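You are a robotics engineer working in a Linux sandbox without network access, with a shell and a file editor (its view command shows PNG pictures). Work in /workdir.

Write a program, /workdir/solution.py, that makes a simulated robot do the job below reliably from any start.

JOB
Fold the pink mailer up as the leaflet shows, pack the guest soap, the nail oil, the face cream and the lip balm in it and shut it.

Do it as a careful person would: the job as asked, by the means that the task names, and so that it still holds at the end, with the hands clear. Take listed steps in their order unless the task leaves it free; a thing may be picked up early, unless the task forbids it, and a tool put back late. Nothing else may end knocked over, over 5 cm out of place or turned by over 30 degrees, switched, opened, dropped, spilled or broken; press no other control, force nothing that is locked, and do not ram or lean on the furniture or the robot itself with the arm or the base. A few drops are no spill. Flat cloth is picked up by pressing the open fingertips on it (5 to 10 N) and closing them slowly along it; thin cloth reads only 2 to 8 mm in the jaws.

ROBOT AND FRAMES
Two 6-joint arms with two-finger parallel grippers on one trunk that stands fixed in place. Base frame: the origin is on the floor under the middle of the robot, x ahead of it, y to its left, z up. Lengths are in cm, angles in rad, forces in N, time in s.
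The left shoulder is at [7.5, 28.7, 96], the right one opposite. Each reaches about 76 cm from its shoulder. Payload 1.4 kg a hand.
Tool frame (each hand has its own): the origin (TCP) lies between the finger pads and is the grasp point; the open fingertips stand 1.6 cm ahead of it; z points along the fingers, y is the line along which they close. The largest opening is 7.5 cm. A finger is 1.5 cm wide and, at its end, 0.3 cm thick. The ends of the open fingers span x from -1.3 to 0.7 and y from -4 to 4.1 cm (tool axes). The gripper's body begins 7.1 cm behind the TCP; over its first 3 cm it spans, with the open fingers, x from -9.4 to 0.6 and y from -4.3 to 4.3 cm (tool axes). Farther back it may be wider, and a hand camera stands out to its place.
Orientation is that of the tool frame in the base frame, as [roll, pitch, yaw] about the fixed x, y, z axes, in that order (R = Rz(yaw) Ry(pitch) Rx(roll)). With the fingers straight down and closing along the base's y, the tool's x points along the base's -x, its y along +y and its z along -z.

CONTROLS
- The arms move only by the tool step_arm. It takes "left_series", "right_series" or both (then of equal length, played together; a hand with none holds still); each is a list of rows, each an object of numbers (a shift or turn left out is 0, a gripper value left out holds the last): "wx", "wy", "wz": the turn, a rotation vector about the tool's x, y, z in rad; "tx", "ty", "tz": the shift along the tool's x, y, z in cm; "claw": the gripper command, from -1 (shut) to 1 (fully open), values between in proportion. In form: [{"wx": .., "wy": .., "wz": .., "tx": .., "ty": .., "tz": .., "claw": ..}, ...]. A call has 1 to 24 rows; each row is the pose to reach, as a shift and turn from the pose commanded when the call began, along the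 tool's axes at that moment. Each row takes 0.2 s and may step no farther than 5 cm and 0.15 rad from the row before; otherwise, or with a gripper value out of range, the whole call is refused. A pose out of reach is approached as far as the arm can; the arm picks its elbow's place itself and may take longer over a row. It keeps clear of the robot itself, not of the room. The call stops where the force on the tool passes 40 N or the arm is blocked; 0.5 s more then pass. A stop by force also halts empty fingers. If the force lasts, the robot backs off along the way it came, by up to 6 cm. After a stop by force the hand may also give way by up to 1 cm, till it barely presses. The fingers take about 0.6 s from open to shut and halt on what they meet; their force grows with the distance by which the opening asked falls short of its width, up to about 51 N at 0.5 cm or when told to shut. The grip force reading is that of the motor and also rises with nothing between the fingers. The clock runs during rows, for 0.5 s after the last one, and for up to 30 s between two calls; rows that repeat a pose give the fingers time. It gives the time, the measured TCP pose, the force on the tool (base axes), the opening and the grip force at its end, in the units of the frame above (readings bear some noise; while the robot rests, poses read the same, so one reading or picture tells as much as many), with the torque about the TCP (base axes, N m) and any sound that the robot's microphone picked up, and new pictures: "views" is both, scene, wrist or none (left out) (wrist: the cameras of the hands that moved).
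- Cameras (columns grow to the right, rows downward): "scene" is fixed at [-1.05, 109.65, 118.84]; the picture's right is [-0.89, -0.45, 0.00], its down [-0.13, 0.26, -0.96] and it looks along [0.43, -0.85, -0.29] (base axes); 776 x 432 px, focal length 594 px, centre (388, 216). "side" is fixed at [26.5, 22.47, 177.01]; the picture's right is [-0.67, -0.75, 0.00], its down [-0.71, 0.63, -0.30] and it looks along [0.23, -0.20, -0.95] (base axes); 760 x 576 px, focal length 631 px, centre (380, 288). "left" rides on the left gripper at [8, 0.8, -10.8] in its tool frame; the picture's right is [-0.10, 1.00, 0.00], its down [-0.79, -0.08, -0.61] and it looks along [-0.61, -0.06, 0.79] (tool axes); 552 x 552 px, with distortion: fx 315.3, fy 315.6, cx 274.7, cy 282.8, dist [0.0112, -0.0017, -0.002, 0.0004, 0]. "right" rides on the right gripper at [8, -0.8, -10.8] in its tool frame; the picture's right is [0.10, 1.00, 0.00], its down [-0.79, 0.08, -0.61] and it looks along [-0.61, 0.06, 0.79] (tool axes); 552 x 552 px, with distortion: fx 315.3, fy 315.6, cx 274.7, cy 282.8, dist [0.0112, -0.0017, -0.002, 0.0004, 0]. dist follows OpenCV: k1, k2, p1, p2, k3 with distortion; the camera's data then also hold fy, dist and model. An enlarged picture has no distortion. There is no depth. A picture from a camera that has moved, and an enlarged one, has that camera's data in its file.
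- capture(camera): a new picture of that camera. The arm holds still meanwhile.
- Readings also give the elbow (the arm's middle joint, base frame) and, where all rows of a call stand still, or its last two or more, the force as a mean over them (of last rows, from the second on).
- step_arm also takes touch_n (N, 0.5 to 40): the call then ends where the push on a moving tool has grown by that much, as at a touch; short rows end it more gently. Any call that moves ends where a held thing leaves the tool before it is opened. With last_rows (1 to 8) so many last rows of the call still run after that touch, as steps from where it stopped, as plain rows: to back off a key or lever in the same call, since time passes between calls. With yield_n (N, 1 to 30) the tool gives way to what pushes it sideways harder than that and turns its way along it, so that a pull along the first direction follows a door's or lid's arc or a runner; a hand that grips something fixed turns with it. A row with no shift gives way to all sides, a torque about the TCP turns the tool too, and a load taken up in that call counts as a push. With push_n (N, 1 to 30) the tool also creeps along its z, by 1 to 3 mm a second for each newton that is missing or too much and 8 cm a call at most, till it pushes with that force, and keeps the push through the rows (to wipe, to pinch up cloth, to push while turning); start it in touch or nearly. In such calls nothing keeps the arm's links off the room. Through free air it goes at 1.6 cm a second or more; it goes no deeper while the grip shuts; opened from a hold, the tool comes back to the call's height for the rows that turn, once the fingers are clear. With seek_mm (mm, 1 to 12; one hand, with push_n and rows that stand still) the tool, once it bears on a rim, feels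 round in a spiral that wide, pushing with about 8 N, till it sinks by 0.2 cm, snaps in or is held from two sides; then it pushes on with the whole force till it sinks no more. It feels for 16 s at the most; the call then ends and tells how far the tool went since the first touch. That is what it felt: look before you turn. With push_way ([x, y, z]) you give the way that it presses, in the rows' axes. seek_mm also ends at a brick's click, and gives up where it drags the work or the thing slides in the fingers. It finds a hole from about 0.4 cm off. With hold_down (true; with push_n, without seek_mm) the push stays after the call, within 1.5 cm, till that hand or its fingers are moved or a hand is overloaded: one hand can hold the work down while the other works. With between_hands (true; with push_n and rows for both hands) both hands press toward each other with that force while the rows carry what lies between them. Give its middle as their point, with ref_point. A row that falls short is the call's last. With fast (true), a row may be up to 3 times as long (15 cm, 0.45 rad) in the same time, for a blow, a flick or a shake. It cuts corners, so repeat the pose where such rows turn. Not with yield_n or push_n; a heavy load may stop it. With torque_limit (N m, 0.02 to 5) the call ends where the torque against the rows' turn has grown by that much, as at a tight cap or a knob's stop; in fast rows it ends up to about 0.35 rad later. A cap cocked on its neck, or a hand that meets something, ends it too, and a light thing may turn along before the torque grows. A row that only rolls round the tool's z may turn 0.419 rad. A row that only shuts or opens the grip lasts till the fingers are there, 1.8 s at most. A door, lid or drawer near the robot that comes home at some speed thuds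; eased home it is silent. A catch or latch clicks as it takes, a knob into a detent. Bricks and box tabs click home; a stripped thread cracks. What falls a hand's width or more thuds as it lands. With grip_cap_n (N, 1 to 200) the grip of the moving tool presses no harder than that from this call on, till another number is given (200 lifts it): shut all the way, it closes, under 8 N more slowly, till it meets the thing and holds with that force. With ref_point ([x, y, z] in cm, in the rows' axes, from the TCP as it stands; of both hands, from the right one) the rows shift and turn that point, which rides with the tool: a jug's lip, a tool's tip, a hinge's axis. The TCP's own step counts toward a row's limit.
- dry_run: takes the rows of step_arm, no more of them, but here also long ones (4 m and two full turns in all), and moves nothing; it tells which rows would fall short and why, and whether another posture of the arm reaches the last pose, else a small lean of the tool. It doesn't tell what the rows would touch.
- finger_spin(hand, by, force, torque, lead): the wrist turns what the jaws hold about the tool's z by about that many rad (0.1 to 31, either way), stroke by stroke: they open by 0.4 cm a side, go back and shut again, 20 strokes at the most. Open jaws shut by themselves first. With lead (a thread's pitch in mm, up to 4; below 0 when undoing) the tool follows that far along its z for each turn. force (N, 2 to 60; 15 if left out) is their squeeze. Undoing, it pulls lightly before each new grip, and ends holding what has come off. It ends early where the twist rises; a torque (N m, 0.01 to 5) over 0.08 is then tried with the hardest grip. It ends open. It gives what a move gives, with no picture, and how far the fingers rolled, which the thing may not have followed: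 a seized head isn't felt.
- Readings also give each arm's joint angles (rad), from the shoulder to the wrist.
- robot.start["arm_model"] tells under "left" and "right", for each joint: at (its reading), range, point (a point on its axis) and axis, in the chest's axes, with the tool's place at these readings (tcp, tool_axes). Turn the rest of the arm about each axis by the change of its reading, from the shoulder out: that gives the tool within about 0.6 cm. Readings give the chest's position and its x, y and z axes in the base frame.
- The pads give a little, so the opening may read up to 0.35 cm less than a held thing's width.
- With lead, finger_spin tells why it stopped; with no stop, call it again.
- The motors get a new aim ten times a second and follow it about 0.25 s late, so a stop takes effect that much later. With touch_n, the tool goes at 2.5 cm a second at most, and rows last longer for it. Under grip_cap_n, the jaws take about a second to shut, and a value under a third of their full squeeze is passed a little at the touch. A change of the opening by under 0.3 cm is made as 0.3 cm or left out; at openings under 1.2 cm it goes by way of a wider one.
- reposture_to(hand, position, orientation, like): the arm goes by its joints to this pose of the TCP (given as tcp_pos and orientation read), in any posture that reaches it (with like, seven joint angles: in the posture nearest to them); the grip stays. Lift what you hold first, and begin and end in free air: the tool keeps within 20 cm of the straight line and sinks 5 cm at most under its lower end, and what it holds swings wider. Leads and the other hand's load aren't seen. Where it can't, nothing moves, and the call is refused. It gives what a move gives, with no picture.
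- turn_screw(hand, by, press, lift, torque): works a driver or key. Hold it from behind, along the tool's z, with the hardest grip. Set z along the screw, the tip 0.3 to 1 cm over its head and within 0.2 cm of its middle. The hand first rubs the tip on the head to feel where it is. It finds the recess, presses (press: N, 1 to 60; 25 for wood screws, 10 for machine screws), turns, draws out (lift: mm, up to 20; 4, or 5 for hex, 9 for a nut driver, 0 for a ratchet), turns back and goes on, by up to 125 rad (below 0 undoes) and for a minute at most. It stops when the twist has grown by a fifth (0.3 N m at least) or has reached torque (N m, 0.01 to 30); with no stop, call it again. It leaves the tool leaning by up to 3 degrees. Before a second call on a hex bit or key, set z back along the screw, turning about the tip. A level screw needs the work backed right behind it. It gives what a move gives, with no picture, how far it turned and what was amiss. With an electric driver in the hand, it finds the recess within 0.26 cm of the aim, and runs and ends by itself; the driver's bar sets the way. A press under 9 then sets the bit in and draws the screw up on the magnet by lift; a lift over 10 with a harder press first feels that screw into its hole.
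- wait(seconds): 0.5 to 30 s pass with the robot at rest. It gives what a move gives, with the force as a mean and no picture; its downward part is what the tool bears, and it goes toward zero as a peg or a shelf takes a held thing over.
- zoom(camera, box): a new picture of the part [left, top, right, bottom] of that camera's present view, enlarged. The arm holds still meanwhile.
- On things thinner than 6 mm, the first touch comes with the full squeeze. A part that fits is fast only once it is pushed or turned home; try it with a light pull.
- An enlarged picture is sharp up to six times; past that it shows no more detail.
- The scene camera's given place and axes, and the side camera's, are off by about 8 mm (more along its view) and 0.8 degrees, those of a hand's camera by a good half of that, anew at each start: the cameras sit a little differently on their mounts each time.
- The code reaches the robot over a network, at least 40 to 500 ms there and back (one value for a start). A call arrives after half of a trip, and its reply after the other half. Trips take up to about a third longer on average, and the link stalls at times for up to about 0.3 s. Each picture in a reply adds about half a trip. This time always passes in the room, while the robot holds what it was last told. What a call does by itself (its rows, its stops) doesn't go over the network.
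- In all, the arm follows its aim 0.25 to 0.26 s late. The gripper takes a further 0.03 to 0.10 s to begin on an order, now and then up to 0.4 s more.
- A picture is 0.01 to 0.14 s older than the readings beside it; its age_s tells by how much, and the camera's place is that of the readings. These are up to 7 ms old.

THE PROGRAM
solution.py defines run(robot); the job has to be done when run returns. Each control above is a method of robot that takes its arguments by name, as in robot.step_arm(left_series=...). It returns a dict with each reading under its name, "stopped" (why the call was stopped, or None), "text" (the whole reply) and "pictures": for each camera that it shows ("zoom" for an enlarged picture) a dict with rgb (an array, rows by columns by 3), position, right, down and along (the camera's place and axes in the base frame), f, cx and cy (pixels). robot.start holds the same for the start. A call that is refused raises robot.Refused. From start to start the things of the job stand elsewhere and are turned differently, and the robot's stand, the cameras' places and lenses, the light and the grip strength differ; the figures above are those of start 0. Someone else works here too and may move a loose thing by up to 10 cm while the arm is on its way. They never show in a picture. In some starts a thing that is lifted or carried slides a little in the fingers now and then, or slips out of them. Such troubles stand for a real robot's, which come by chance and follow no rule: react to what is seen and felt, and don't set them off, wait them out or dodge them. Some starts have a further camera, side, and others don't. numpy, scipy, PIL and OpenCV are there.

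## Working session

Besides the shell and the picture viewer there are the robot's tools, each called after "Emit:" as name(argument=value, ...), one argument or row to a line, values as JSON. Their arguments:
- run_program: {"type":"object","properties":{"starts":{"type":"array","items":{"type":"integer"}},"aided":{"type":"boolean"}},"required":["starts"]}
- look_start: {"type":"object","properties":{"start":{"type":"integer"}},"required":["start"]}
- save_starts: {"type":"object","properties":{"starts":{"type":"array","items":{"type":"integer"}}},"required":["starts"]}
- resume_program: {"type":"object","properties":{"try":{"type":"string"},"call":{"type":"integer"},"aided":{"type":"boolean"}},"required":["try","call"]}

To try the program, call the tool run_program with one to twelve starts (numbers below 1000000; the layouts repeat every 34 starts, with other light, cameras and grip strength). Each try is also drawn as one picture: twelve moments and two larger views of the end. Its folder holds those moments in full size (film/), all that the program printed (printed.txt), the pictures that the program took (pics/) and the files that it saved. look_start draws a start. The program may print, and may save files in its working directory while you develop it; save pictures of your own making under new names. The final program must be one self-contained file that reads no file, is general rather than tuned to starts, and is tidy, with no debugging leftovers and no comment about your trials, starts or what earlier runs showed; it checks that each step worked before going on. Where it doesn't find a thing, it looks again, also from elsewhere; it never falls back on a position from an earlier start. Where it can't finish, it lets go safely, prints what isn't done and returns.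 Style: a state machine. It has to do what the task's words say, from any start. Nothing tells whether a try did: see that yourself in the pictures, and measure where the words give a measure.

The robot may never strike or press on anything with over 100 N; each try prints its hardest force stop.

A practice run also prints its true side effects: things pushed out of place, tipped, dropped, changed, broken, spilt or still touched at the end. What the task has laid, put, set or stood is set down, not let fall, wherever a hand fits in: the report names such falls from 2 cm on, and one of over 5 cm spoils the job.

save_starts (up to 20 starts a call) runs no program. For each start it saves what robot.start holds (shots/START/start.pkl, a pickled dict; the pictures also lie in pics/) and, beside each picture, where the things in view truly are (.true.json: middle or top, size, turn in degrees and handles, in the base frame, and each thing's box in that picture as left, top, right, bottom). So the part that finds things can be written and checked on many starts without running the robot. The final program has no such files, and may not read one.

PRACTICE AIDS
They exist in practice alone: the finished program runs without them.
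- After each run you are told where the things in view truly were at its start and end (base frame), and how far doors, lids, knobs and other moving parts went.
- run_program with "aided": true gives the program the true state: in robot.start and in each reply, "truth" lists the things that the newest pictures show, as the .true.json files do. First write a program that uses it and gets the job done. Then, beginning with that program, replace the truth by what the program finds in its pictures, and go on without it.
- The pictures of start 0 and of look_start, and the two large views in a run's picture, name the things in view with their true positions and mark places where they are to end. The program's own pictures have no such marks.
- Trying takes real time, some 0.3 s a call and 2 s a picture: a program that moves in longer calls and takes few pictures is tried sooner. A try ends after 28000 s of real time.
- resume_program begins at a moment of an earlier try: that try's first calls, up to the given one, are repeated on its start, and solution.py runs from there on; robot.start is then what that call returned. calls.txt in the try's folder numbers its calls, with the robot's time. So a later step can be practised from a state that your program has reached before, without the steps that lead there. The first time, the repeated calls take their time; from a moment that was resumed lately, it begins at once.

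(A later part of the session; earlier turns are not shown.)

```bash
cd /workdir && cat src/g_plan.py src/h_bench.py dev/x.py dev/f2.py dev/f3.py dev/dbg.py mk.sh rs.sh
```

```text
# ---------------------------------------------------------------- planning

HOLD_DEPTH = 2.6
HOLD_TWIST = 8.0  # N cm that a hold bears for each cm between its fingers


def worth(margins):
    """Rates margins that are scaled so that 1 is plenty; any that is used up rules a choice out."""
    margins = np.nan_to_num(np.array(np.broadcast_arrays(*margins)), nan=-1.0)
    return np.where(margins.min(0) > 0, -(np.maximum(1 - margins, 0)**2).sum(0), -np.inf)


class Plan:
    """A hand and a way for a stroke, and the key at which the other hand holds the card down."""

    def __init__(self, score, place, hand, way, hold):
        self.score, self.place, self.hand, self.way, self.hold = score, place, hand, way, hold


class Planner:
    """Chooses among the ways of one stroke, wherever the mailer lies."""

    def __init__(self, rig, stroke):
        self.rig, self.stroke = rig, stroke
        merits = worth([stroke.gaps / 1.2]) - stroke.costs
        self.ways = np.argsort(-merits)[:min(np.isfinite(merits).sum(), 3000)]
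        self.poses = key_poses(stroke.keys[self.ways], stroke.finger)
        holds = np.zeros((0, 9))
        for _ in range(30):
            if stroke.held and len(holds) < 3000:
                holds = np.r_[holds, self._some_holds()]
        self.holds, self.hold_gaps, self.hold_poses = holds[:, :8], holds[:, 8], key_poses(holds)

    def _some_holds(self):
        """Keys with both fingertips on card that stays flat, each followed by the hand's gap to what moves."""
        shapes = sorted(self.stroke.shapes, key=lambda shape: -shape.angles.sum())
        flat = ~(MOVES_WITH & (np.abs([shape.angles for shape in shapes]).max(0) > 8 * DEG)).any(1)
        low, high = self.stroke.hold_area
        keys = self.rig.random.uniform([*low, 0, -180, 0, -56, 0, 2, 9], [*high, 0, 180, 0, 30, 0, 7, 9], (20000, 9))
        keys[:, 2] = CARD + corner_drop(keys[:, 5])
        for x, y in itertools.product((-1, 1), (-1j, 1j)):
            corner = keys[:, 0] + 1j * keys[:, 1] + (x + y * (keys[:, 7] / 2 + 0.7)) * np.exp(1j * keys[:, 3] * DEG)
            keys = keys[np.isin(panel_at(np.c_[corner.real, corner.imag]), np.flatnonzero(flat))]
        for shape in shapes[::2] + shapes[-1:]:
            keys[:, 8] = np.minimum(keys[:, 8], card_gaps(shape, keys, panels=np.array(NAMES)[~flat], behind=0.5))
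            keys = keys[keys[:, 8] > 0.3]
        return keys

    def _room_gaps(self, balls):
        """Gaps to the room; the fingers may touch the bare table."""
        gaps = self.rig.room.gaps(balls)
        bare = gaps >= balls[..., 2] - BALL_RADII - TABLE - 0.01
        return np.where(bare & (BEHIND_TIP < 6), 9.0, gaps).min(-1)

    def _workers(self, hand, place, most):
        """The best ways for a hand on its own: their scores, numbers and balls."""
        model, stroke = self.rig.arms[hand].model, self.stroke
        left = np.arange(len(self.ways))
        for key in (0, -1, len(stroke.shapes) // 3, 2 * len(stroke.shapes) // 3):
            left = left[ease(model.joints(on_table(place) @ self.poses[left, key])) > 0.04]
        q = model.joints(on_table(place) @ self.poses[left[:20 * most]])
        room = ease(q).min(1)
        rows = np.flatnonzero((room > 0.03) & (np.abs(np.diff(q, axis=1)).max((1, 2)) < 1.5))
        ways = self.ways[left[rows]]
        balls = arm_balls(model, q[rows], stroke.keys[ways, :, 7])
        scores = worth([room[rows] / 0.2, self._room_gaps(balls).min(1) / 1.5, stroke.gaps[ways] / 1.2]) - stroke.costs[ways]
        return [(scores[k], ways[k], balls[k]) for k in np.argsort(-scores)[:most] if np.isfinite(scores[k])]

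    def _holders(self, hand, place, most):
        model = self.rig.arms[hand].model
        poses = on_table(place) @ self.hold_poses
        room = ease(model.joints(shift(z=-HOLD_DEPTH) @ poses), 0.6)
        rows = np.flatnonzero((room > 0.02) & (self.rig.room.depth[grid_cells(poses[:, :3, 3])] > 3))
        rows = rows[np.argsort(-np.minimum(room[rows], 0.2), kind='stable')[:most]]
        balls = arm_balls(model, model.joints(poses[rows]), self.holds[rows, 7])
        scores = worth([room[rows] / 0.2, self._room_gaps(balls) / 1.5, self.hold_gaps[rows] / 2.0])
        off_base = np.maximum(np.abs(self.holds[rows, :2]) - [HALF_DEPTH, HALF_WIDTH], 0).max(1)
        return scores - off_base / 80, self.holds[rows], balls

    def plan(self, place, effort=12):
        """The best plan with the mailer at a place, or None."""
        best = None
        for hand in SIDE:
            workers = self._workers(hand, place, effort)
            if workers and self.stroke.held:
                hold_scores, holds, hold_balls = self._holders(OTHER[hand], place, 25 * effort)
            for score, way, balls in workers:
                hold = None
                if self.stroke.held:
                    if not len(holds):
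                        break
                    levers = self.stroke.keys[way, :, :3] - holds[:, None, :3]
                    strain = np.abs(np.cross(levers, self.stroke.forces)[..., 2]).max(1) / (HOLD_TWIST * holds[:, 7])
                    scores = hold_scores + worth([(gap_between(hold_balls, balls) - 1.5) / 3, (1 - strain) / 0.7])
                    score, hold = score + scores.max(), holds[scores.argmax()]
                if np.isfinite(score) and (best is None or score > best.score):
                    best = Plan(score, place, hand, way, hold)
        return best

    def other_places(self, wanted=15):
        """Plans with the mailer moved to where there is room for it, the best first."""
        mailer, random = self.stroke.mailer, self.rig.random
        places = random.uniform([26, -4, -130 * DEG], [54, 36, 150 * DEG], (5000, 3))
        places = places[self.rig.room.conflicts(mailer, places, 3, 0.0) == 0]
        costs = (np.abs(places[:, 2] - mailer.place[2]) / 5 + np.abs(places[:, 2] - 40 * DEG) / 8
                 + np.linalg.norm(places[:, :2] - mailer.place[:2], axis=1) / 150
                 + np.linalg.norm(places[:, :2] - [34, 4], axis=1) / 80)
        plans = []
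        for k in np.argsort(costs + random.uniform(0, 0.3, len(costs)))[:900]:
            plan = self.plan(places[k], 4)
            if plan is not None:
                plans.append((plan.score - costs[k], plan))
                if sum(plan.score > -0.6 for _, plan in plans) + len(plans) / 5 > wanted:
                    break
        return [plan for _, plan in sorted(plans, key=lambda entry: -entry[0])]


# ---------------------------------------------------------------- working on the mailer

PARKED = {'left': np.array([-0.7, -0.25, 1.7, 1.3, np.pi / 2, 0]), 'right': np.array([-0.2, -0.25, 1.7, 1.3, np.pi / 2, 0])}


class Bench:
    """Carries out strokes on the mailer and keeps track of it."""

    def __init__(self, rig):
        self.rig = rig
        self.mailer = None
        self.holder = None

    def follow(self, hand, poses, openings):
        q = self.rig.arms[hand].model.joints(poses)
        self.rig.play({hand: np.c_[q, np.broadcast_to(openings, len(q))]})

    def approach(self, hand, poses, openings):
        """Brings a hand to the first of these poses, with the other hand out of the way of them all."""
        arm, other = self.rig.arms[hand], self.rig.arms[OTHER[hand]]
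        q = arm.model.joints(poses)
        if self.holder == hand:
            self.let_go()
        if self.holder is None and gap_between(arm_balls(arm.model, q, openings), other.balls()).min() < 6:
            self.rig.travel(other.hand, PARKED[other.hand], mailer=self.mailer)
        self.rig.travel(hand, q[0], np.ravel(openings)[0], self.mailer)

    def hold(self, hand, key):
        poses = shift(z=np.r_[3.0, 2.0, 1.0, steps(1.0, -HOLD_DEPTH, 0.6)]) @ self.mailer.pose @ key_poses(key)
        self.approach(hand, poses, key[7])
        self.holder = hand
        self.follow(hand, poses[1:], key[7])

    def let_go(self):
        if self.holder is not None:
            arm, self.holder = self.rig.arms[self.holder], None
            self.follow(arm.hand, shift(z=steps(0, HOLD_DEPTH + 3, 1.0)) @ arm.aimed_pose, arm.opening)

    def make(self, stroke, plan):
        keys = stroke.rows(plan.way)
        poses = self.mailer.pose @ key_poses(keys, stroke.finger)
        self.let_go()
        if plan.hold is not None:
            self.hold(OTHER[plan.hand], plan.hold)
        self.approach(plan.hand, poses, keys[:, 7])
        self.follow(plan.hand, poses[1:], keys[1:, 7])
        self.mailer = stroke.shapes[-1].changed(place=self.mailer.place)

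    def slide_paths(self, goal):
        """Series of places over which the mailer gets to a goal without meeting anything."""
        room, start = self.rig.room, self.mailer.place
        allowed = room.conflicts(self.mailer, start)
        for attempt in range(200):
            stops = start + np.r_[0, np.sort(self.rig.random.random(2)), 1][:, None] * (goal - start)
            stops[1:3] += self.rig.random.normal([-5, 3, 0], [4, 6, 0.1], (2, 3)) * min(attempt / 30, 1)
            size = np.linalg.norm(np.diff(stops, axis=0) * [1, 1, 20], axis=1)
            path = subdivided(stops, np.ceil(size / 1.5))
            if (room.conflicts(self.mailer, path) <= (allowed + 2) * (np.arange(len(path)) < 3)).all():
                yield path

    def carry(self, goals):
        """Takes the mailer by its front wall to the first of the goals that can be reached, else part of the way."""
        self.let_go()
        stroke = pinching_front(self.mailer, self.rig.random)
        ways = np.flatnonzero(stroke.gaps > 0)
        grips = key_poses(stroke.keys[ways])
        for share, goal in itertools.product((1.0, 0.55), goals[:6]):
            for path in itertools.islice(self.slide_paths(goal), 3):
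                path = path[:int(np.ceil(share * len(path)))]
                places = shift(z=0.4) @ on_table(np.r_[[self.mailer.place], path])
                poses = np.concatenate([places[0] @ grips[:, :1], places[::3] @ grips[:, -1:], places[-1] @ grips[:, :1]], 1)
                choices = []
                for hand, arm in self.rig.arms.items():
                    q = arm.model.joints(poses)
                    gaps = self.rig.room.gaps(arm_balls(arm.model, q, 0)).min((1, 2))
                    smooth = 1.5 - np.abs(np.diff(q, axis=1)).max((1, 2))
                    scores = worth([ease(q).min(1) / 0.2, gaps / 1.5, smooth]) - stroke.costs[ways]
                    choices.append((scores.max(), hand, ways[scores.argmax()]))
                score, hand, way = max(choices)
                if np.isfinite(score):
                    keys = stroke.rows(way)
                    taking, leaving = key_poses(keys), keys[::-1]
                    poses = np.r_[self.mailer.pose @ taking, places @ taking[-1], on_table(path[-1]) @ key_poses(leaving)]
                    openings = np.r_[keys[:, 7], np.zeros(len(places)), leaving[:, 7]]
                    self.approach(hand, poses, openings)
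                    self.follow(hand, poses[1:], openings[1:])
                    self.mailer = self.mailer.changed(place=path[-1])
                    return
        raise Trouble('the mailer cannot be carried to a better place')

    def perform(self, design, *details):
        """Makes a stroke, after moving the mailer if the hands cannot work well where it is."""
        for least in (-0.9, -1.2, -1.6, -np.inf, -np.inf):
            stroke = design(self.mailer, self.rig.random, *details)
            planner = Planner(self.rig, stroke)
            plan = planner.plan(self.mailer.place)
            if plan is None or plan.score < least:
                goals = [other.place for other in planner.other_places() if plan is None or other.score > plan.score + 0.4]
                if goals:
                    self.carry(goals)
                    self.look()
                    continue
            if plan is not None:
                return self.make(stroke, plan)
        raise Trouble('the hands cannot get at the mailer')

import traceback, time, base64, zlib
def calibrate(rig, cal, hand, count):
    arm=rig.arms[hand]; views=[]
    target=apply(on_table(cal.places[-1]),np.array([[5.,0,0]]))[0]
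    for far in (32,38,45,55,70):
        q=rig.viewpoints(hand,target,(far-10,far))
        if len(q)>200: break
    chosen=[arm.aim]
    for k in range(count):
        d=np.linalg.norm((q[:,None]-np.array(chosen))*[1,1,1,1,1,.6],axis=2).min(1); chosen.append(q[d.argmax()])
    chosen=chosen[1:]
    while chosen:
        g=chosen.pop(int(np.argmin([np.abs(c-arm.aim).max() for c in chosen])))
        rig.travel(hand,g,WIDE,margin=3); arm.lags.append((arm.told-arm.q)*arm.way)
        v=rig.view(hand); ok=cal.add(v); views.append(v)
        log(' ',hand,ok,round(cal.misfit),pp(cal.places[-1]),'track',(arm.pose-arm.aimed_pose)[:3,3])
    return views
def full_truth(b):
    r=b.rig.robot; m=b.mailer; T={}
    for P,size in ((m.pose[:3,3],45),(apply(m.frames()[3],np.array([[21.,0,0]]))[0],16),(apply(m.pose,np.array([[0,12.,2]]))[0],12),(apply(m.pose,np.array([[0,-12.,2]]))[0],12)):
        if len(true_angles(list(T.values())))==16: break
        for t in zoom(r,'side' if b.side else 'scene',P,size).get('truth') or []: T[t['name']]=t
    return list(T.values())
def checkpoint(b,tag):
    d=dict(arms={h:{k:(v if k not in('model','balance') else v.__dict__) for k,v in a.__dict__.items()} for h,a in b.rig.arms.items()},room={k:v.astype(np.float16) if k!='free' else v for k,v in b.rig.room.__dict__.items() if k!='near'},mailer=b.mailer.__dict__,holder=b.holder,off=b.off,side=b.side)
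    open(f'ck{b.rig.robot.n:03d}.txt','w').write(base64.b85encode(zlib.compress(pickle.dumps(d))).decode()); log('CHECKPOINT',b.rig.robot.n,tag)
def restore(robot,txt):
    d=pickle.loads(zlib.decompress(base64.b85decode(txt))); rig=Rig.__new__(Rig); rig.robot=Spy(robot); rig.random=np.random.default_rng(1); rig.reply=robot.start; rig.arms={}
    for h,x in d['arms'].items():
        a=rig.arms[h]=Arm.__new__(Arm); a.__dict__.update(x); a.model=ArmModel(h,None); a.model.__dict__.update(x['model']); a.balance=WhiteBalance(); a.balance.__dict__.update(x['balance']); a.read(robot.start)
    rig.room=Room(); rig.room.__dict__.update(d['room']); rig.room.set_heights(rig.room.heights)
    b=DevBench(rig); b.mailer=Mailer(d['mailer']['place'],d['mailer']['angles']); b.holder=d['holder']; b.off=d['off']; b.side=d['side']; return b
class DevBench(Bench):
    def make(b,st,p):
        log('   plan',p.hand,round(p.score,2),st.keys[p.way][[1,-2],:7].round().tolist(),'hold',None if p.hold is None else p.hold[[0,1,3,5,7]].round(),'call',b.rig.robot.n); Bench.make(b,st,p)
    def look(b,tag='',n=2):
        rig=b.rig; T=full_truth(b); p=true_place(T); A=true_angles(T)
        if p is not None: P=b.off@on_table(p); p=np.array([*P[:2,3],np.arctan2(P[1,0],P[0,0])])
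        b.mailer=m=b.mailer.changed(A,p); hand='right' if b.holder=='left' else 'left'; arm=rig.arms[hand]; views=[]; t=apply(m.pose,np.array([[2.,0,4]]))[0]
        for far in (36,45,60):
            q=rig.viewpoints(hand,t,(far-10,far),m)
            if len(q)>30: break
        for k in range(n):
            q=rig.random.permutation(q); rig.travel(hand,q[np.argmin(np.abs(q[:6]-arm.aim).max(1))],WIDE,m); views.append(rig.view(hand)); pickle.dump(m.__dict__,open(f'true{rig.robot.n:03d}.pkl','wb'))
        f,sd=refine(m,views,np.r_[.5,.5,2*DEG,[3*DEG]*17],(5,3,3,2))
        log(f'{rig.robot.t:.0f}s',tag,'true',pp(p),brief(A),'missing',16-len(A),'\n     fit',pp(f.place-m.place),brief({k:f[k]-m[k] for k in NAMES}))
        b.mailer=m.changed({k:f[k] for k in NAMES[1:] if k not in A},f.place); checkpoint(b,tag)
def setup(robot):
    robot=Spy(robot); rig=Rig(robot); cal=Calibration({h:a.model for h,a in rig.arms.items()}); p0=true_place(robot.truth)
    views=[rig.view(h,robot.start['pictures'][h]) for h in SIDE]; cal.add(views[0])
    rig.travel('right',PARKED['right']); views+=calibrate(rig,cal,'left',7)
    for t in ((55,-15),(66,18),(48,52),(30,22)):
        t=np.array([*t,TABLE]); q=rig.viewpoints('left',t,(35,60)); c=rig.arms['left'].model.camera(q)[:,:3,3]
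        rig.travel('left',q[np.argmax(unit(c-t)[:,2]+c[:,2]/100-.1*np.abs(q-rig.arms['left'].aim).max(1))],margin=3); views.append(rig.view('left')); cal.add(views[-1])
    rig.travel('left',PARKED['left']); views+=calibrate(rig,cal,'right',8)
    for v in views: v.pose=rig.arms[v.hand].model.camera(v.q,v.way)
    b=DevBench(rig); b.mailer=Mailer(cal.places[-1]); rig.room.survey(views,b.mailer); b.off=b.mailer.pose@inv(on_table(p0)); b.side='side' in robot.start['pictures']
    log('true',pp(p0),'est',pp(b.mailer.place),'edge',-rig.room.depth[0,70]); checkpoint(b,'calibrated'); return b
def run(robot):
    try: main(robot)
    except Exception: log(traceback.format_exc()); print(traceback.format_exc()[-300:])
def main(robot):
    b=setup(robot)
    b.perform(raising_front,155,10); b.look('front')
    b.perform(raising_back); b.look('back')
    b.perform(pushing,'back',4.4,(-8,8),150,10); b.look('back pushed')
def main(robot):
    b=restore(robot,CK); rig=b.rig; r=rig.robot; D=[]; b.let_go()
    for h,key,deep in (('right',[8,-3,CARD+.4,60,0,-40,0,6.],5),('right',[0,-17,CARD+.1,60,0,-10,0,0.],3),('left',[0,3,CARD,0,0,0,0,0.],2),('left',[0,3,CARD+.2,0,35,0,0,0.],3)):
        a=rig.arms[h]; P=b.mailer.pose@key_poses(np.array(key)); b.approach(h,shift(z=np.r_[3.,0])@P,key[7]); last=np.array([0,0,3.])
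        for d in ((0,0,.6),(0,0,-deep/3),(0,0,-deep*2/3),(0,0,-deep),(-2,0,-deep),(-2,-2,-deep),(1,1,-deep),(0,0,0),(0,0,3)):
            b.follow(h,shift(*np.linspace(last,d,5)[1:].T)@P,key[7]); last=np.array(d); rig.wait(.6); rep=rig.reply
            D.append((h,d,a.told,a.q,rep[h+'_wrist_force'],rep[h+'_torque'],(a.pose-P)[:3,3]))
    pickle.dump(D,open('D.pkl','wb')); print(rep['text'][-700:])

import pickle
np.set_printoptions(precision=2, suppress=True, linewidth=200)
def log(*a):
    if log.echo: print(*a)
    else:
        with open('log.txt','a') as f: print(*a,file=f)
log.echo=False
class Spy:
    """counts calls, keeps truth"""
    def __init__(s, robot): s.r=robot; s.start=robot.start; s.n=0; s.truth=robot.start.get('truth'); s.Refused=robot.Refused; s.t=0
    def __getattr__(s, k):
        f=getattr(s.r,k)
        def g(**kw):
            s.n+=1; r=f(**kw)
            if r.get('pictures'): s.truth=r.get('truth')
            s.t=r.get('time_s',s.t)
            for l in r['text'].split('\n'):
                if any(w in l.lower() for w in ('sound','heard','click','thud','short')): log('   [call',s.n,']',l[:200])
            return r
        return g
_view=Rig.view
def _saving_view(self, hand, picture=None):
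    picture = picture or self.robot.capture(camera=hand)['pictures'][hand]
    v=_view(self,hand,picture); p=dict(picture); p['rgb']=cv2.imencode('.jpg',p['rgb'],[cv2.IMWRITE_JPEG_QUALITY,97,cv2.IMWRITE_JPEG_SAMPLING_FACTOR,cv2.IMWRITE_JPEG_SAMPLING_FACTOR_444])[1]
    if not getattr(self.robot,'twin',0) == 1:
        pickle.dump(dict(pic=p,hand=hand,q=v.q,way=v.way,pose=v.pose,own=self.arms[hand].balls(),other=self.arms[OTHER[hand]].balls(),counts=self.arms[hand].balance.counts,truth=self.robot.truth,jaws=self.arms[hand].jaws),open(f'view{self.robot.n:03d}{hand[0]}.pkl','wb'))
    return v
Rig.view=_saving_view
Spy.twin=0
def true_place(truth):
    T={t['name']:t for t in truth or []}
    if 'pink mailer' not in T: return None
    m=T['pink mailer']; A=[];B=[]
    for n,p in (('front wall',(-5.68,0)),('back wall',(5.68,0)),('right outer wall',(0,-9.33)),('left outer wall',(0,9.33))):
        if 'pink mailer '+n in T: A.append(complex(*p)); B.append(complex(*T['pink mailer '+n]['pivot'][:2]))
    if len(A)<2: return np.array([*m['centre'][:2],wrap((m['yaw']+90)*DEG)])
    A=np.array(A+[0]);B=np.array(B+[complex(*m['centre'][:2])]); yaw=np.angle(((B-B.mean())*np.conj(A-A.mean())).sum()); c=B.mean()-A.mean()*np.exp(1j*yaw)
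    return np.array([c.real,c.imag,yaw])
TN={'front wall':'front','back wall':'back','lid':'lid','tuck flap':'tuck'}
for _s in SIDE: TN.update({f'{_s} front ear':f'{_s} front ear',f'{_s} back ear':f'{_s} back ear',f'{_s} outer wall':f'{_s} outer',f'{_s} wall top':f'{_s} top',f'{_s} inner wall':f'{_s} inner',f'{_s} lid wing':f'{_s} wing'})
def true_angles(truth): return {TN[t['name'][12:]]:t['now'] for t in truth or [] if 'now' in t and t['name'][12:] in TN}
def brief(d): return ' '.join(f"{''.join(w[0] for w in k.split()) if ' ' in k else k}={v:.0f}" for k,v in d.items() if abs(v)>=1)
def pp(p): return 'None' if p is None else f'({p[0]:.2f} {p[1]:.2f} {p[2]/DEG:.1f})'
def zoom(robot, cam, P, size):
    if not hasattr(zoom,'c'): zoom.c={}
    if cam not in zoom.c: zoom.c[cam]=robot.start['pictures'].get(cam) or robot.capture(camera=cam)['pictures'][cam]
    c=zoom.c[cam]; Q=np.array([c['right'],c['down'],c['along']])@(np.array(P)-c['position'])
    x,y=c['f']*Q[0]/Q[2]+c['cx'],c['f']*Q[1]/Q[2]+c['cy']; H,W=c['rgb'].shape[:2]
    w=c['f']*size/Q[2]/2; hh=w*H/W; x=min(max(x,w),W-w); y=min(max(y,hh),H-hh)
    return robot.zoom(camera=cam,box=[int(x-w),int(y-hh),int(x+w),int(y+hh)])
#!/bin/bash
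cd /workdir; cat src/[a-j]_*.py dev/dbg.py "$@" > solution.py
#!/bin/bash
# ./rs.sh RUN CALL file...   builds a solution.py that resumes from a checkpoint
cd /workdir; R=$1; C=$(printf %03d $2); shift; shift; ./mk.sh dev/x.py "$@"; echo "CK=r'''$(cat runs/$R/ck$C.txt)'''" >> solution.py
```

View /workdir/start0/pics/000_side.png

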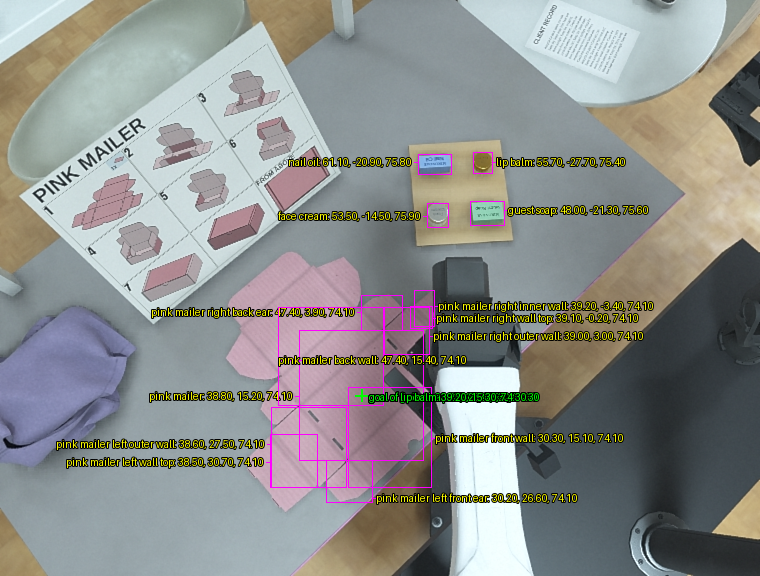

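```bash
cd /workdir && cat dev/twin.py dev/t0.py dev/t2.py dev/e6.py dev/sheet.py; ls runs/016_start4 runs/016_start4/pics | head -40; cat runs/016_start4/log.txt | head -40; ls pics | head -60
```

```text
"""My own rough physics stand-in (for designing moves). usage: exec after solution.py"""
import mujoco, os, sys, pickle, copy
sys.path.insert(0,'/workdir/dev'); from cam import true_things
def _v(a): return ' '.join(f'{x/100:.5f}' for x in np.ravel(a))
KP=[80,80,80,20,15,10]; KD=[5,5,5,1.2,1,.6]; DB=np.array([.25,.84,.49,.55,.46,.44])*DEG
PAR=dict(K=.42,rho=.045,mu_f=1.0,mu_t=.7,mu_c=.5,neg=-100,k0=.54,k1=.65)
PAR.update(eval('dict('+os.environ.get('PAR','')+')'))
def twin_xml(T,edge):
    prof=[(0,-.6,.3),(2,-2.1,.7),(4,-3.7,1.5),(5,-4.8,2.),(6,-6.5,2.5),(7,-9.4,2.8)]; asset=''
    for sg in (1,-1):
        for k,(a,b) in enumerate(((0,1),(1,3),(3,5))):
            asset+=f'<mesh name="f{sg}{k}" vertex="{_v([(x,sg*y,TIP-d) for d,x0,t in (prof[a],prof[b]) for x in (x0,.6) for y in (0,t)])}"/>'
    arms='';act='';eq=''
    for h,s in SIDE.items():
        J=lambda j,ax,ref=0: f'<joint name="{h}{j}" axis="{ax}" ref="{ref}" damping="{KD[j]}" armature=".02" frictionloss="{DB[j]*KP[j]}" solimpfriction=".999 .999 .001" solreffriction=".004 1"/>'
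        G=lambda a,m=.3,c='.25 .25 .25': f'<geom {a} mass="{m}" rgba="{c} 1" contype="{2 if s>0 else 4}" conaffinity="{5 if s>0 else 3}" friction="{PAR["mu_f"]} .005 .0001" priority="2"/>'
        fing=''.join(f'<body gravcomp="1"><joint name="{h}f{sg}" type="slide" axis="0 {sg} 0" damping="150" armature=".5"/>'+''.join(G(f'type="mesh" mesh="f{sg}{k}"',.02) for k in range(3))+'</body>' for sg in (1,-1))
        arms+=f'''<body pos="{_v([6,30*s,96])}" gravcomp="1">{J(0,f"0 0 {-s}")}{G('size=".04"')}<body pos=".02 0 0" gravcomp="1">{J(1,"0 1 0")}{G('type="capsule" size=".03" fromto="0 0 0 0 0 .264"',1.2,'.9 .9 .9')}
<body pos="0 0 .264" gravcomp="1">{J(2,"0 1 0",np.pi/2)}{G('type="capsule" size=".028" fromto=".03 0 .06 .245 0 .06"',.85,'.9 .9 .9')}<body pos=".245 0 .06" gravcomp="1">{J(3,"0 1 0",np.pi/2)}{G('type="capsule" size=".033" fromto="0 0 0 0 0 -.074"',.45)}
<body pos="0 0 -.074" gravcomp="1">{J(4,f"{s} 0 0",np.pi/2)}{J(5,f"0 0 {s}")}{G('type="capsule" size=".03" fromto="0 0 0 0 0 -.05"',.5)}<body name="{h}" pos="-.044 0 -.1663" quat="0 0 1 0" gravcomp="1">
{G('type="box" pos="-.044 0 -.078" size=".05 .043 .022"',.3)}{G('type="capsule" size=".006" fromto="0 0 -.12 .085 0 -.125"',.01)}{G(f'type="box" pos=".09 {.008*s} -.122" size=".008 .008 .008"',.01)}{fing}</body></body></body></body></body></body>'''
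        act+=''.join(f'<position joint="{h}{j}" kp="{KP[j]}"/>' for j in range(6))+''.join(f'<position joint="{h}f{sg}" kp="20000" forcerange="-50 50"/>' for sg in (1,-1))
        eq+=f'<joint joint1="{h}f1" joint2="{h}f-1" solref=".003 1" solimp=".99 .999 .001"/>'
    def panel(i):
        nonlocal asset
        o=OUTLINES[i]; n=NAMES[i]; parts=[o]
        if 'inner' in n: parts=[o[[0,1,2,-1]],o[3:7],o[7:11]]
        if n=='base':
            R=lambda a,b,c,d: np.array([(a,c,0),(b,c,0),(b,d,0),(a,d,0)])
            parts=[R(-5.68,5.68,-8.43,8.43)]+[R(a,b,s*c,s*d) for s in (1,-1) for a,b,c,d in ((-5.68,5.68,8.9,9.33),(-5.68,-4.13,8.43,8.9),(-1.78,1.78,8.43,8.9),(4.13,5.68,8.43,8.9))]
        g=''
        for k,p in enumerate(parts):
            p=p-CREASE_AT[i]; c=f'density="{PAR["rho"]*5000}" rgba=".85 .65 .7 1" friction="{PAR["mu_c"]} .005 .0001"'
            if n in ('base','front','back','lid') or 'outer' in n or 'top' in n: g+=f'<geom type="box" pos="{_v((p.max(0)+p.min(0))/2)}" size="{_v((p.max(0)-p.min(0))/2+EZ*.1)}" {c}/>'
            else: asset+=f'<mesh name="p{i}_{k}" vertex="{_v(np.r_[p+EZ*.1,p-EZ*.1])}"/>'; g+=f'<geom type="mesh" mesh="p{i}_{k}" {c}/>'
        L=np.ptp((o[np.abs((o-CREASE_AT[i])@np.cross(CREASE_AXIS[i],EZ))<.01] if i else o)@CREASE_AXIS[i])/100*PAR['K']
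        j=f'<joint name="c{i}" axis="{_v(CREASE_AXIS[i])}" stiffness="{L}" damping="{L*.06}" armature="2e-5" range="{PAR["neg"]*DEG} {178*DEG}"/>' if i else '<freejoint name="box"/>'
        return f'<body name="p{i}" pos="{_v(CREASE_AT[i]-CREASE_AT[max(PARENT[i],0)])}">{j}{g}'+''.join(panel(k) for k in range(len(NAMES)) if PARENT[k]==i)+'</body>'
    box=panel(0); items=''; C=[]
    for n,c in (('guest soap','.55 .8 .62'),('nail oil','.5 .62 .9'),('face cream','.85 .85 .85'),('lip balm','.55 .4 .1')):
        t=T[n]; s=np.array(t['size'])/2; C.append(t['centre'])
        items+=f'<body name="{n}" pos="{_v(t["centre"])}" euler="0 0 {t["yaw"]*DEG}"><freejoint/><geom condim="4" mass=".03" rgba="{c} 1" '+(f'type="box" size="{_v(s)}"' if s[0]!=s[1] else f'type="cylinder" size="{_v(s[1:])}"')+'/></body>'
    C=np.mean(C,0); a=-np.arctan(edge[1])
    return f'''<mujoco><compiler angle="radian"/><option timestep=".002" integrator="implicitfast" cone="elliptic" impratio="5"/><default><geom solref=".004 1" solimp=".98 .999 .0005"/></default><asset>{asset}</asset><worldbody>
<geom type="box" pos="{_v([edge[0]+38*np.cos(a),38*np.sin(a),72])}" euler="0 0 {a}" size=".38 .66 .02" rgba=".62 .62 .62 1" friction="{PAR['mu_t']} .005 .0001" priority="1"/>
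<geom type="box" pos="{_v([C[0],C[1],74.3])}" euler="0 0 {t['yaw']*DEG}" size=".085 .1 .003" rgba=".8 .66 .45 1"/><geom type="plane" size="5 5 1" rgba=".7 .55 .35 1"/>{arms}{box}{items}</worldbody><actuator>{act}</actuator><equality>{eq}</equality></mujoco>'''
class Twin:
    class Refused(Exception): pass
    twin=1; truth=None
    def __init__(s,n,edge=None):
        s.st=pickle.load(open(f'/workdir/shots/{n}/start.pkl','rb')); T=true_things(n); s.n=0; s.film=[]; s.maxf=0
        s.rooms=pickle.load(open('/workdir/dev/rooms.pkl','rb')); dp=s.rooms[n]['depth']; s.room=s.rooms[n]
        s.m=m=mujoco.MjModel.from_xml_string(twin_xml(T,(-dp[0,70],dp[0,70]-dp[0,71]))); s.d=d=mujoco.MjData(m)
        s.qa={h:m.joint(h+'0').qposadr[0] for h in SIDE}; s.ca=m.joint('c1').qposadr[0]; s.ci=np.array([m.joint(f'c{i}').qposadr[0] for i in range(1,17)]); s.cmd={}; s.claw={}; s.mount={}
        for k,h in enumerate(SIDE):
            a=Arm(h,s.st); s.mount[h]=a.model.camera_mount; d.qpos[s.qa[h]:][:8]=d.ctrl[8*k:][:8]=[*a.q,.0375,.0375]; s.cmd[h]=tool_pose(h,a.q); s.claw[h]=1
        t=T['pink mailer']; s.put(Mailer([*t['centre'][:2],(t['yaw']+90)*DEG])); s.start=dict(s.st,**s.rep()); s.every=None
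    def put(s,ml):
        a=s.m.joint('box').qposadr[0]; p=ml.place; s.d.qpos[a:a+7]=[p[0]/100,p[1]/100,.741,np.cos(p[2]/2),0,0,np.sin(p[2]/2)]
        s.d.qpos[s.ci]=s.m.qpos_spring[s.ci]=ml.angles[1:]; mujoco.mj_forward(s.m,s.d)
    def mailer(s):
        b=s.d.body('p0'); ml=Mailer([*b.xpos[:2]*100,np.arctan2(b.xmat[3],b.xmat[0])],np.r_[0,s.d.qpos[s.ci]]); ml.tilt=np.arccos(min(1,b.xmat[8]))/DEG; return ml
    def rep(s):
        r=dict(stopped=None,text='',time_s=s.d.time); s.t=s.d.time
        for h in SIDE:
            q=s.d.qpos[s.qa[h]:][:8]; T=tool_pose(h,q[:6])
            r.update({h+'_tcp_pos':T[:3,3],h+'_orientation':Rotation.from_matrix(T[:3,:3]).as_euler('xyz'),h+'_opening':max(0,q[6:].sum()*100),h+'_joint angles':np.insert(q[:6],2,0)})
        return r
    def tick(s):
        for k,h in enumerate(SIDE):
            c=s.d.ctrl[8*k+6:][:2]; c+=np.clip(((s.claw[h]+1)*.01875 if s.claw[h]>-1 else -.002)-c,-.00125,.00125)
        mujoco.mj_step(s.m,s.d,10); th=s.d.qpos[s.ci]; p=s.m.qpos_spring[s.ci]; y=12*DEG
        up=np.maximum(th-y,0); lo=PAR['k0']*up; p=np.where(th>y,np.maximum(p,lo),p); p=p+np.where(th>y,np.maximum(PAR['k1']*up-p,0),0)*.02/7
        s.m.qpos_spring[s.ci]=np.minimum(p,th+PAR.get('rev',25)*DEG)
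        if s.every and s.d.time>=s.next: s.next=s.d.time+s.every; s.snap()
    def step_arm(s,**kw):
        s.n+=1; S={h:kw[h+'_series'] for h in SIDE if h+'_series' in kw}; T0=dict(s.cmd)
        for i in range(len(list(S.values())[0])):
            a=s.d.ctrl.copy(); b=a.copy()
            for k,h in enumerate(SIDE):
                if h in S: r=S[h][i]; s.cmd[h]=T0[h]@nudge([r[c] for c in 'tx ty tz wx wy wz'.split()]); b[8*k:][:6]=joint_angles(h,s.cmd[h]); s.claw[h]=r['claw']
            for j in range(10): s.d.ctrl+=(b-a)/10; s.tick()
        for j in range(25): s.tick()
        return s.rep()
    def reposture_to(s,**k): return s.rep()
    def wait(s,seconds):
        s.n+=1
        for j in range(int(seconds*50)): s.tick()
        return s.rep()
    def render(s,C,W,H,f,cx,cy):
        X=np.stack(np.meshgrid(np.arange(W)+.5-cx,np.arange(H)+.5-cy,[f]),-1).reshape(-1,3); r=unit(X)@C[:3,:3].T; g=np.zeros(len(r),np.int32); t=np.zeros(len(r)); N=np.zeros(3*len(r))
        mujoco.mj_multiRay(s.m,s.d,C[:3,3]/100,r.ravel(),None,1,-1,g,t,N,len(r),5.); N=N.reshape(-1,3)
        return np.clip(s.m.geom_rgba[g,:3]*(.76+.26*N@unit(np.array([-.5,.3,.8])))[:,None]*255*(g>=0)[:,None],0,255).astype(np.uint8).reshape(H,W,3)
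    def roll(s,every,eye=(-40,25,25),at=(0,0,5),size=40):
        s.every=every; s.next=s.d.time; B=s.mailer().pose; e,a=apply(B,np.array([np.add(at,eye),at],float)); z=unit(a-e); x=unit(np.cross(z,EZ)); s.C=shift(*e); s.C[:3,:3]=np.c_[x,np.cross(z,x),z]; s.f=280*np.linalg.norm(a-e)/size
    def snap(s):
        im=s.render(s.C,280,210,s.f,140,105); ml=s.mailer(); w=brief({n:ml[n] for n in NAMES[1:] if abs(ml[n])>3}).split()
        for k,l in enumerate([f'{s.d.time:.1f} tilt {ml.tilt:.0f}']+[' '.join(w[i:i+5]) for i in range(0,len(w),5)]): cv2.putText(im,l,(2,10+10*k),0,.33,(255,255,0),1,cv2.LINE_AA)
        s.film.append(im)
    def save(s,cols=5,most=15):
        if not s.film: return
        ims=[s.film[i] for i in np.unique(np.linspace(0,len(s.film)-1,most).round().astype(int))]; ims+=[0*ims[0]]*(-len(ims)%cols)
        cv2.imwrite('/workdir/pics/sheet.png',np.vstack([np.hstack(ims[i:i+cols]) for i in range(0,len(ims),cols)])[...,::-1])
    def capture(s,camera):
        s.n+=1; p=dict(s.st['pictures'][camera]); p['dist']=np.zeros(5); p['fy']=p['f']
        p['rgb']=s.render(tool_pose(camera,s.d.qpos[s.qa[camera]:][:6])@s.mount[camera],552,552,p['f'],p['cx'],p['cy']); return dict(s.rep(),pictures={camera:p})
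    def say(s,tag=''):
        ml=s.mailer(); print(f'{s.d.time:6.1f} {tag} {pp(ml.place)} tilt {ml.tilt:.0f}',brief({n:ml[n] for n in NAMES[1:]}))
def twin_rig(n):
    tw=Twin(n); rig=Rig(tw); rig.room.__dict__.update(tw.room); r=rig.room; r.free|=grown(r.free,4)&(r.depth>=0)&(r.depth<5); r.set_heights(np.where(r.free,0,r.heights))
    for a in rig.arms.values(): a.model.errors[:]=0
    return tw,rig
exec(open('/workdir/dev/off.py').read()); exec(open('/workdir/dev/twin.py').read())
def fmap(rig,st,places=((34,8),(40,8),(46,8),(40,18),(46,25)),yaws=range(-120,150,20)):
    t=time.time(); P=Planner(rig,st); print('ways',(st.gaps>0).sum(),'/',st.count,'holds',len(getattr(P,'holds',[])),f'{time.time()-t:.1f}s'); t=time.time()
    print('        ',' '.join(f'{y:5d}' for y in yaws))
    for x,y in places:
        ps=[P.plan(np.array([x,y,a*DEG]),4) for a in yaws]; print(f'{x:3d} {y:3d} ',' '.join('    -' if p is None else f'{p.hand[0]}{-p.score:4.2f}' for p in ps))
    print(f'{time.time()-t:.1f}s')
def bench_for(n,angles={},place=None):
    tw,rig=twin_rig(n); b=Bench(rig); tw.put(tw.mailer().changed(angles,None if place is None else np.array(place)*[1,1,DEG])); tw.wait(1); b.mailer=tw.mailer()
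    def look(*a): b.mailer=tw.mailer(); tw.say()
    b.look=look; mk=b.make
    def make(st,p): print('   plan',p.hand,round(p.score,2),st.keys[p.way][[0,-2],3:7].round().tolist(),'hold',None if p.hold is None else p.hold[[0,1,3,5,7]].round()); b.before(); mk(st,p)
    b.make=make; b.before=lambda:0
    for h in SIDE: rig.travel(h,PARKED[h])
    return tw,rig,b
exec(open('/workdir/dev/t0.py').read())
tw,rig,b=bench_for(int(sys.argv[1]))
b.perform(raising_front,158,10); b.look()
b.before=lambda: tw.roll(3,(0,45,15),(8,0,8),55)
b.perform(raising_back); b.look()
b.perform(pushing,'back',4.4,(-8,8),150,10); b.look(); tw.save(5,20)
def run(robot):
    d = Dev(robot)
    C = np.array([35.4, 8.7, 74.])
    Rr = rot(EX, 0.5) @ down(0.0)
    d.go('left', [35, 33, 90], down(0), 1)
    d.go('right', at(Rr, C+[0,-7,8], [0,0,1.6]), Rr, -1)
    d.go('right', at(Rr, C+[0,-7,-2.5], [0,0,1.6]), step=1)
    R0 = down(0); tip = [0,3.75,1.6]
    def mv(v, z, t, claw=None, step=0.6, look=False):
        Rl = rot(EX, t) @ R0
        d.go('left', at(Rl, C+[0,v,z], tip), Rl, claw, step=step, say=look)
        if look:
            r = d.look('scene', C+[0,14,5], 40); d.angles(r)
    mv(22.5,4,-0.2,1,3); mv(22.5,-0.8,-0.2); mv(19,-0.8,-0.2); mv(19,1.2,-0.2); mv(19,2,-0.35); mv(18.7,3,-0.5); mv(18,5,-0.7, look=True)
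    mv(16.5,7,-0.9); mv(14,8.5,-1.0, look=True); mv(11.5,9.3,-1.0, look=True)
    mv(16,9.3,-1.0); mv(24,9,-1.0, step=2, look=True)
    robot.wait(seconds=20); d.angles(d.look('scene', C+[0,14,5], 40))
    tip = [0,0,1.6]
    mv(24,3,-1.0,-1,step=2)
    mv(13,4,-1.0,step=1, look=True)
    mv(9,4.5,-1.0,look=True)
    mv(20,4.5,-1.0,step=2,look=True)
    mv(9,4.5,-1.0,step=2); mv(6,4.5,-0.9,look=True)
    mv(20,4.5,-1.0,step=2,look=True)
    mv(9,4.5,-1.0,step=2); mv(6,4.5,-0.9); mv(4,3.5,-0.6,look=True)
    mv(6,4.5,-0.9); mv(20,4.5,-1.0,step=2,look=True)
    robot.wait(seconds=30); d.angles(d.look('scene', C+[0,14,5], 40))
import sys, glob
from PIL import Image, ImageDraw
run=sorted(glob.glob('/workdir/runs/*'))[-1] if sys.argv[1]=='last' else glob.glob(f'/workdir/runs/{sys.argv[1]}*')[0]
pat=sys.argv[2]; cols=int(sys.argv[3]); w=int(sys.argv[4])
fs=sorted(glob.glob(f'{run}/pics/*{pat}.png'))
if len(sys.argv)>5: fs=eval('fs['+sys.argv[5]+']')
ims=[Image.open(f).convert('RGB') for f in fs]
h=max(int(i.size[1]*w/i.size[0]) for i in ims)
W=Image.new('RGB',(w*cols,h*((len(ims)+cols-1)//cols)))
for k,(f,i) in enumerate(zip(fs,ims)):
    i=i.resize((w,int(i.size[1]*w/i.size[0])),Image.LANCZOS); ImageDraw.Draw(i).text((3,3),f.split('/')[-1][:-4],fill='yellow'); W.paste(i,((k%cols)*w,(k//cols)*h))
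W.save('/workdir/pics/sheet.png'); print(run,len(ims))
runs/016_start4:
calls.txt
ck019.txt
film
film.png
log.txt
pics
printed.txt
solution.py
true017.pkl
true019.pkl
view017l.pkl
view019l.pkl

runs/016_start4/pics:
078_left.json
078_left.png
093_side.json
093_side.png
094_zoom.json
094_zoom.png
095_zoom.json
095_zoom.png
096_zoom.json
096_zoom.png
097_zoom.json
097_zoom.png
099_left.json
099_left.png
101_left.json
101_left.png
   plan left -0.13 [[-12.0, -3.0, 1.0, 90.0, 12.0, -0.0, 180.0], [-7.0, -3.0, 4.0, 90.0, 12.0, -0.0, 180.0]] hold [ 16.  -7.  67. -40.   7.] call 0
173s front true (42.59 15.37 -6.3)  missing 6 
     fit (0.07 0.05 0.2) lw=1
CHECKPOINT 19 front
grip.png
grip2.png
leaf.png
rect.png
sheet.png
sides_a.png
sides_b.png
```

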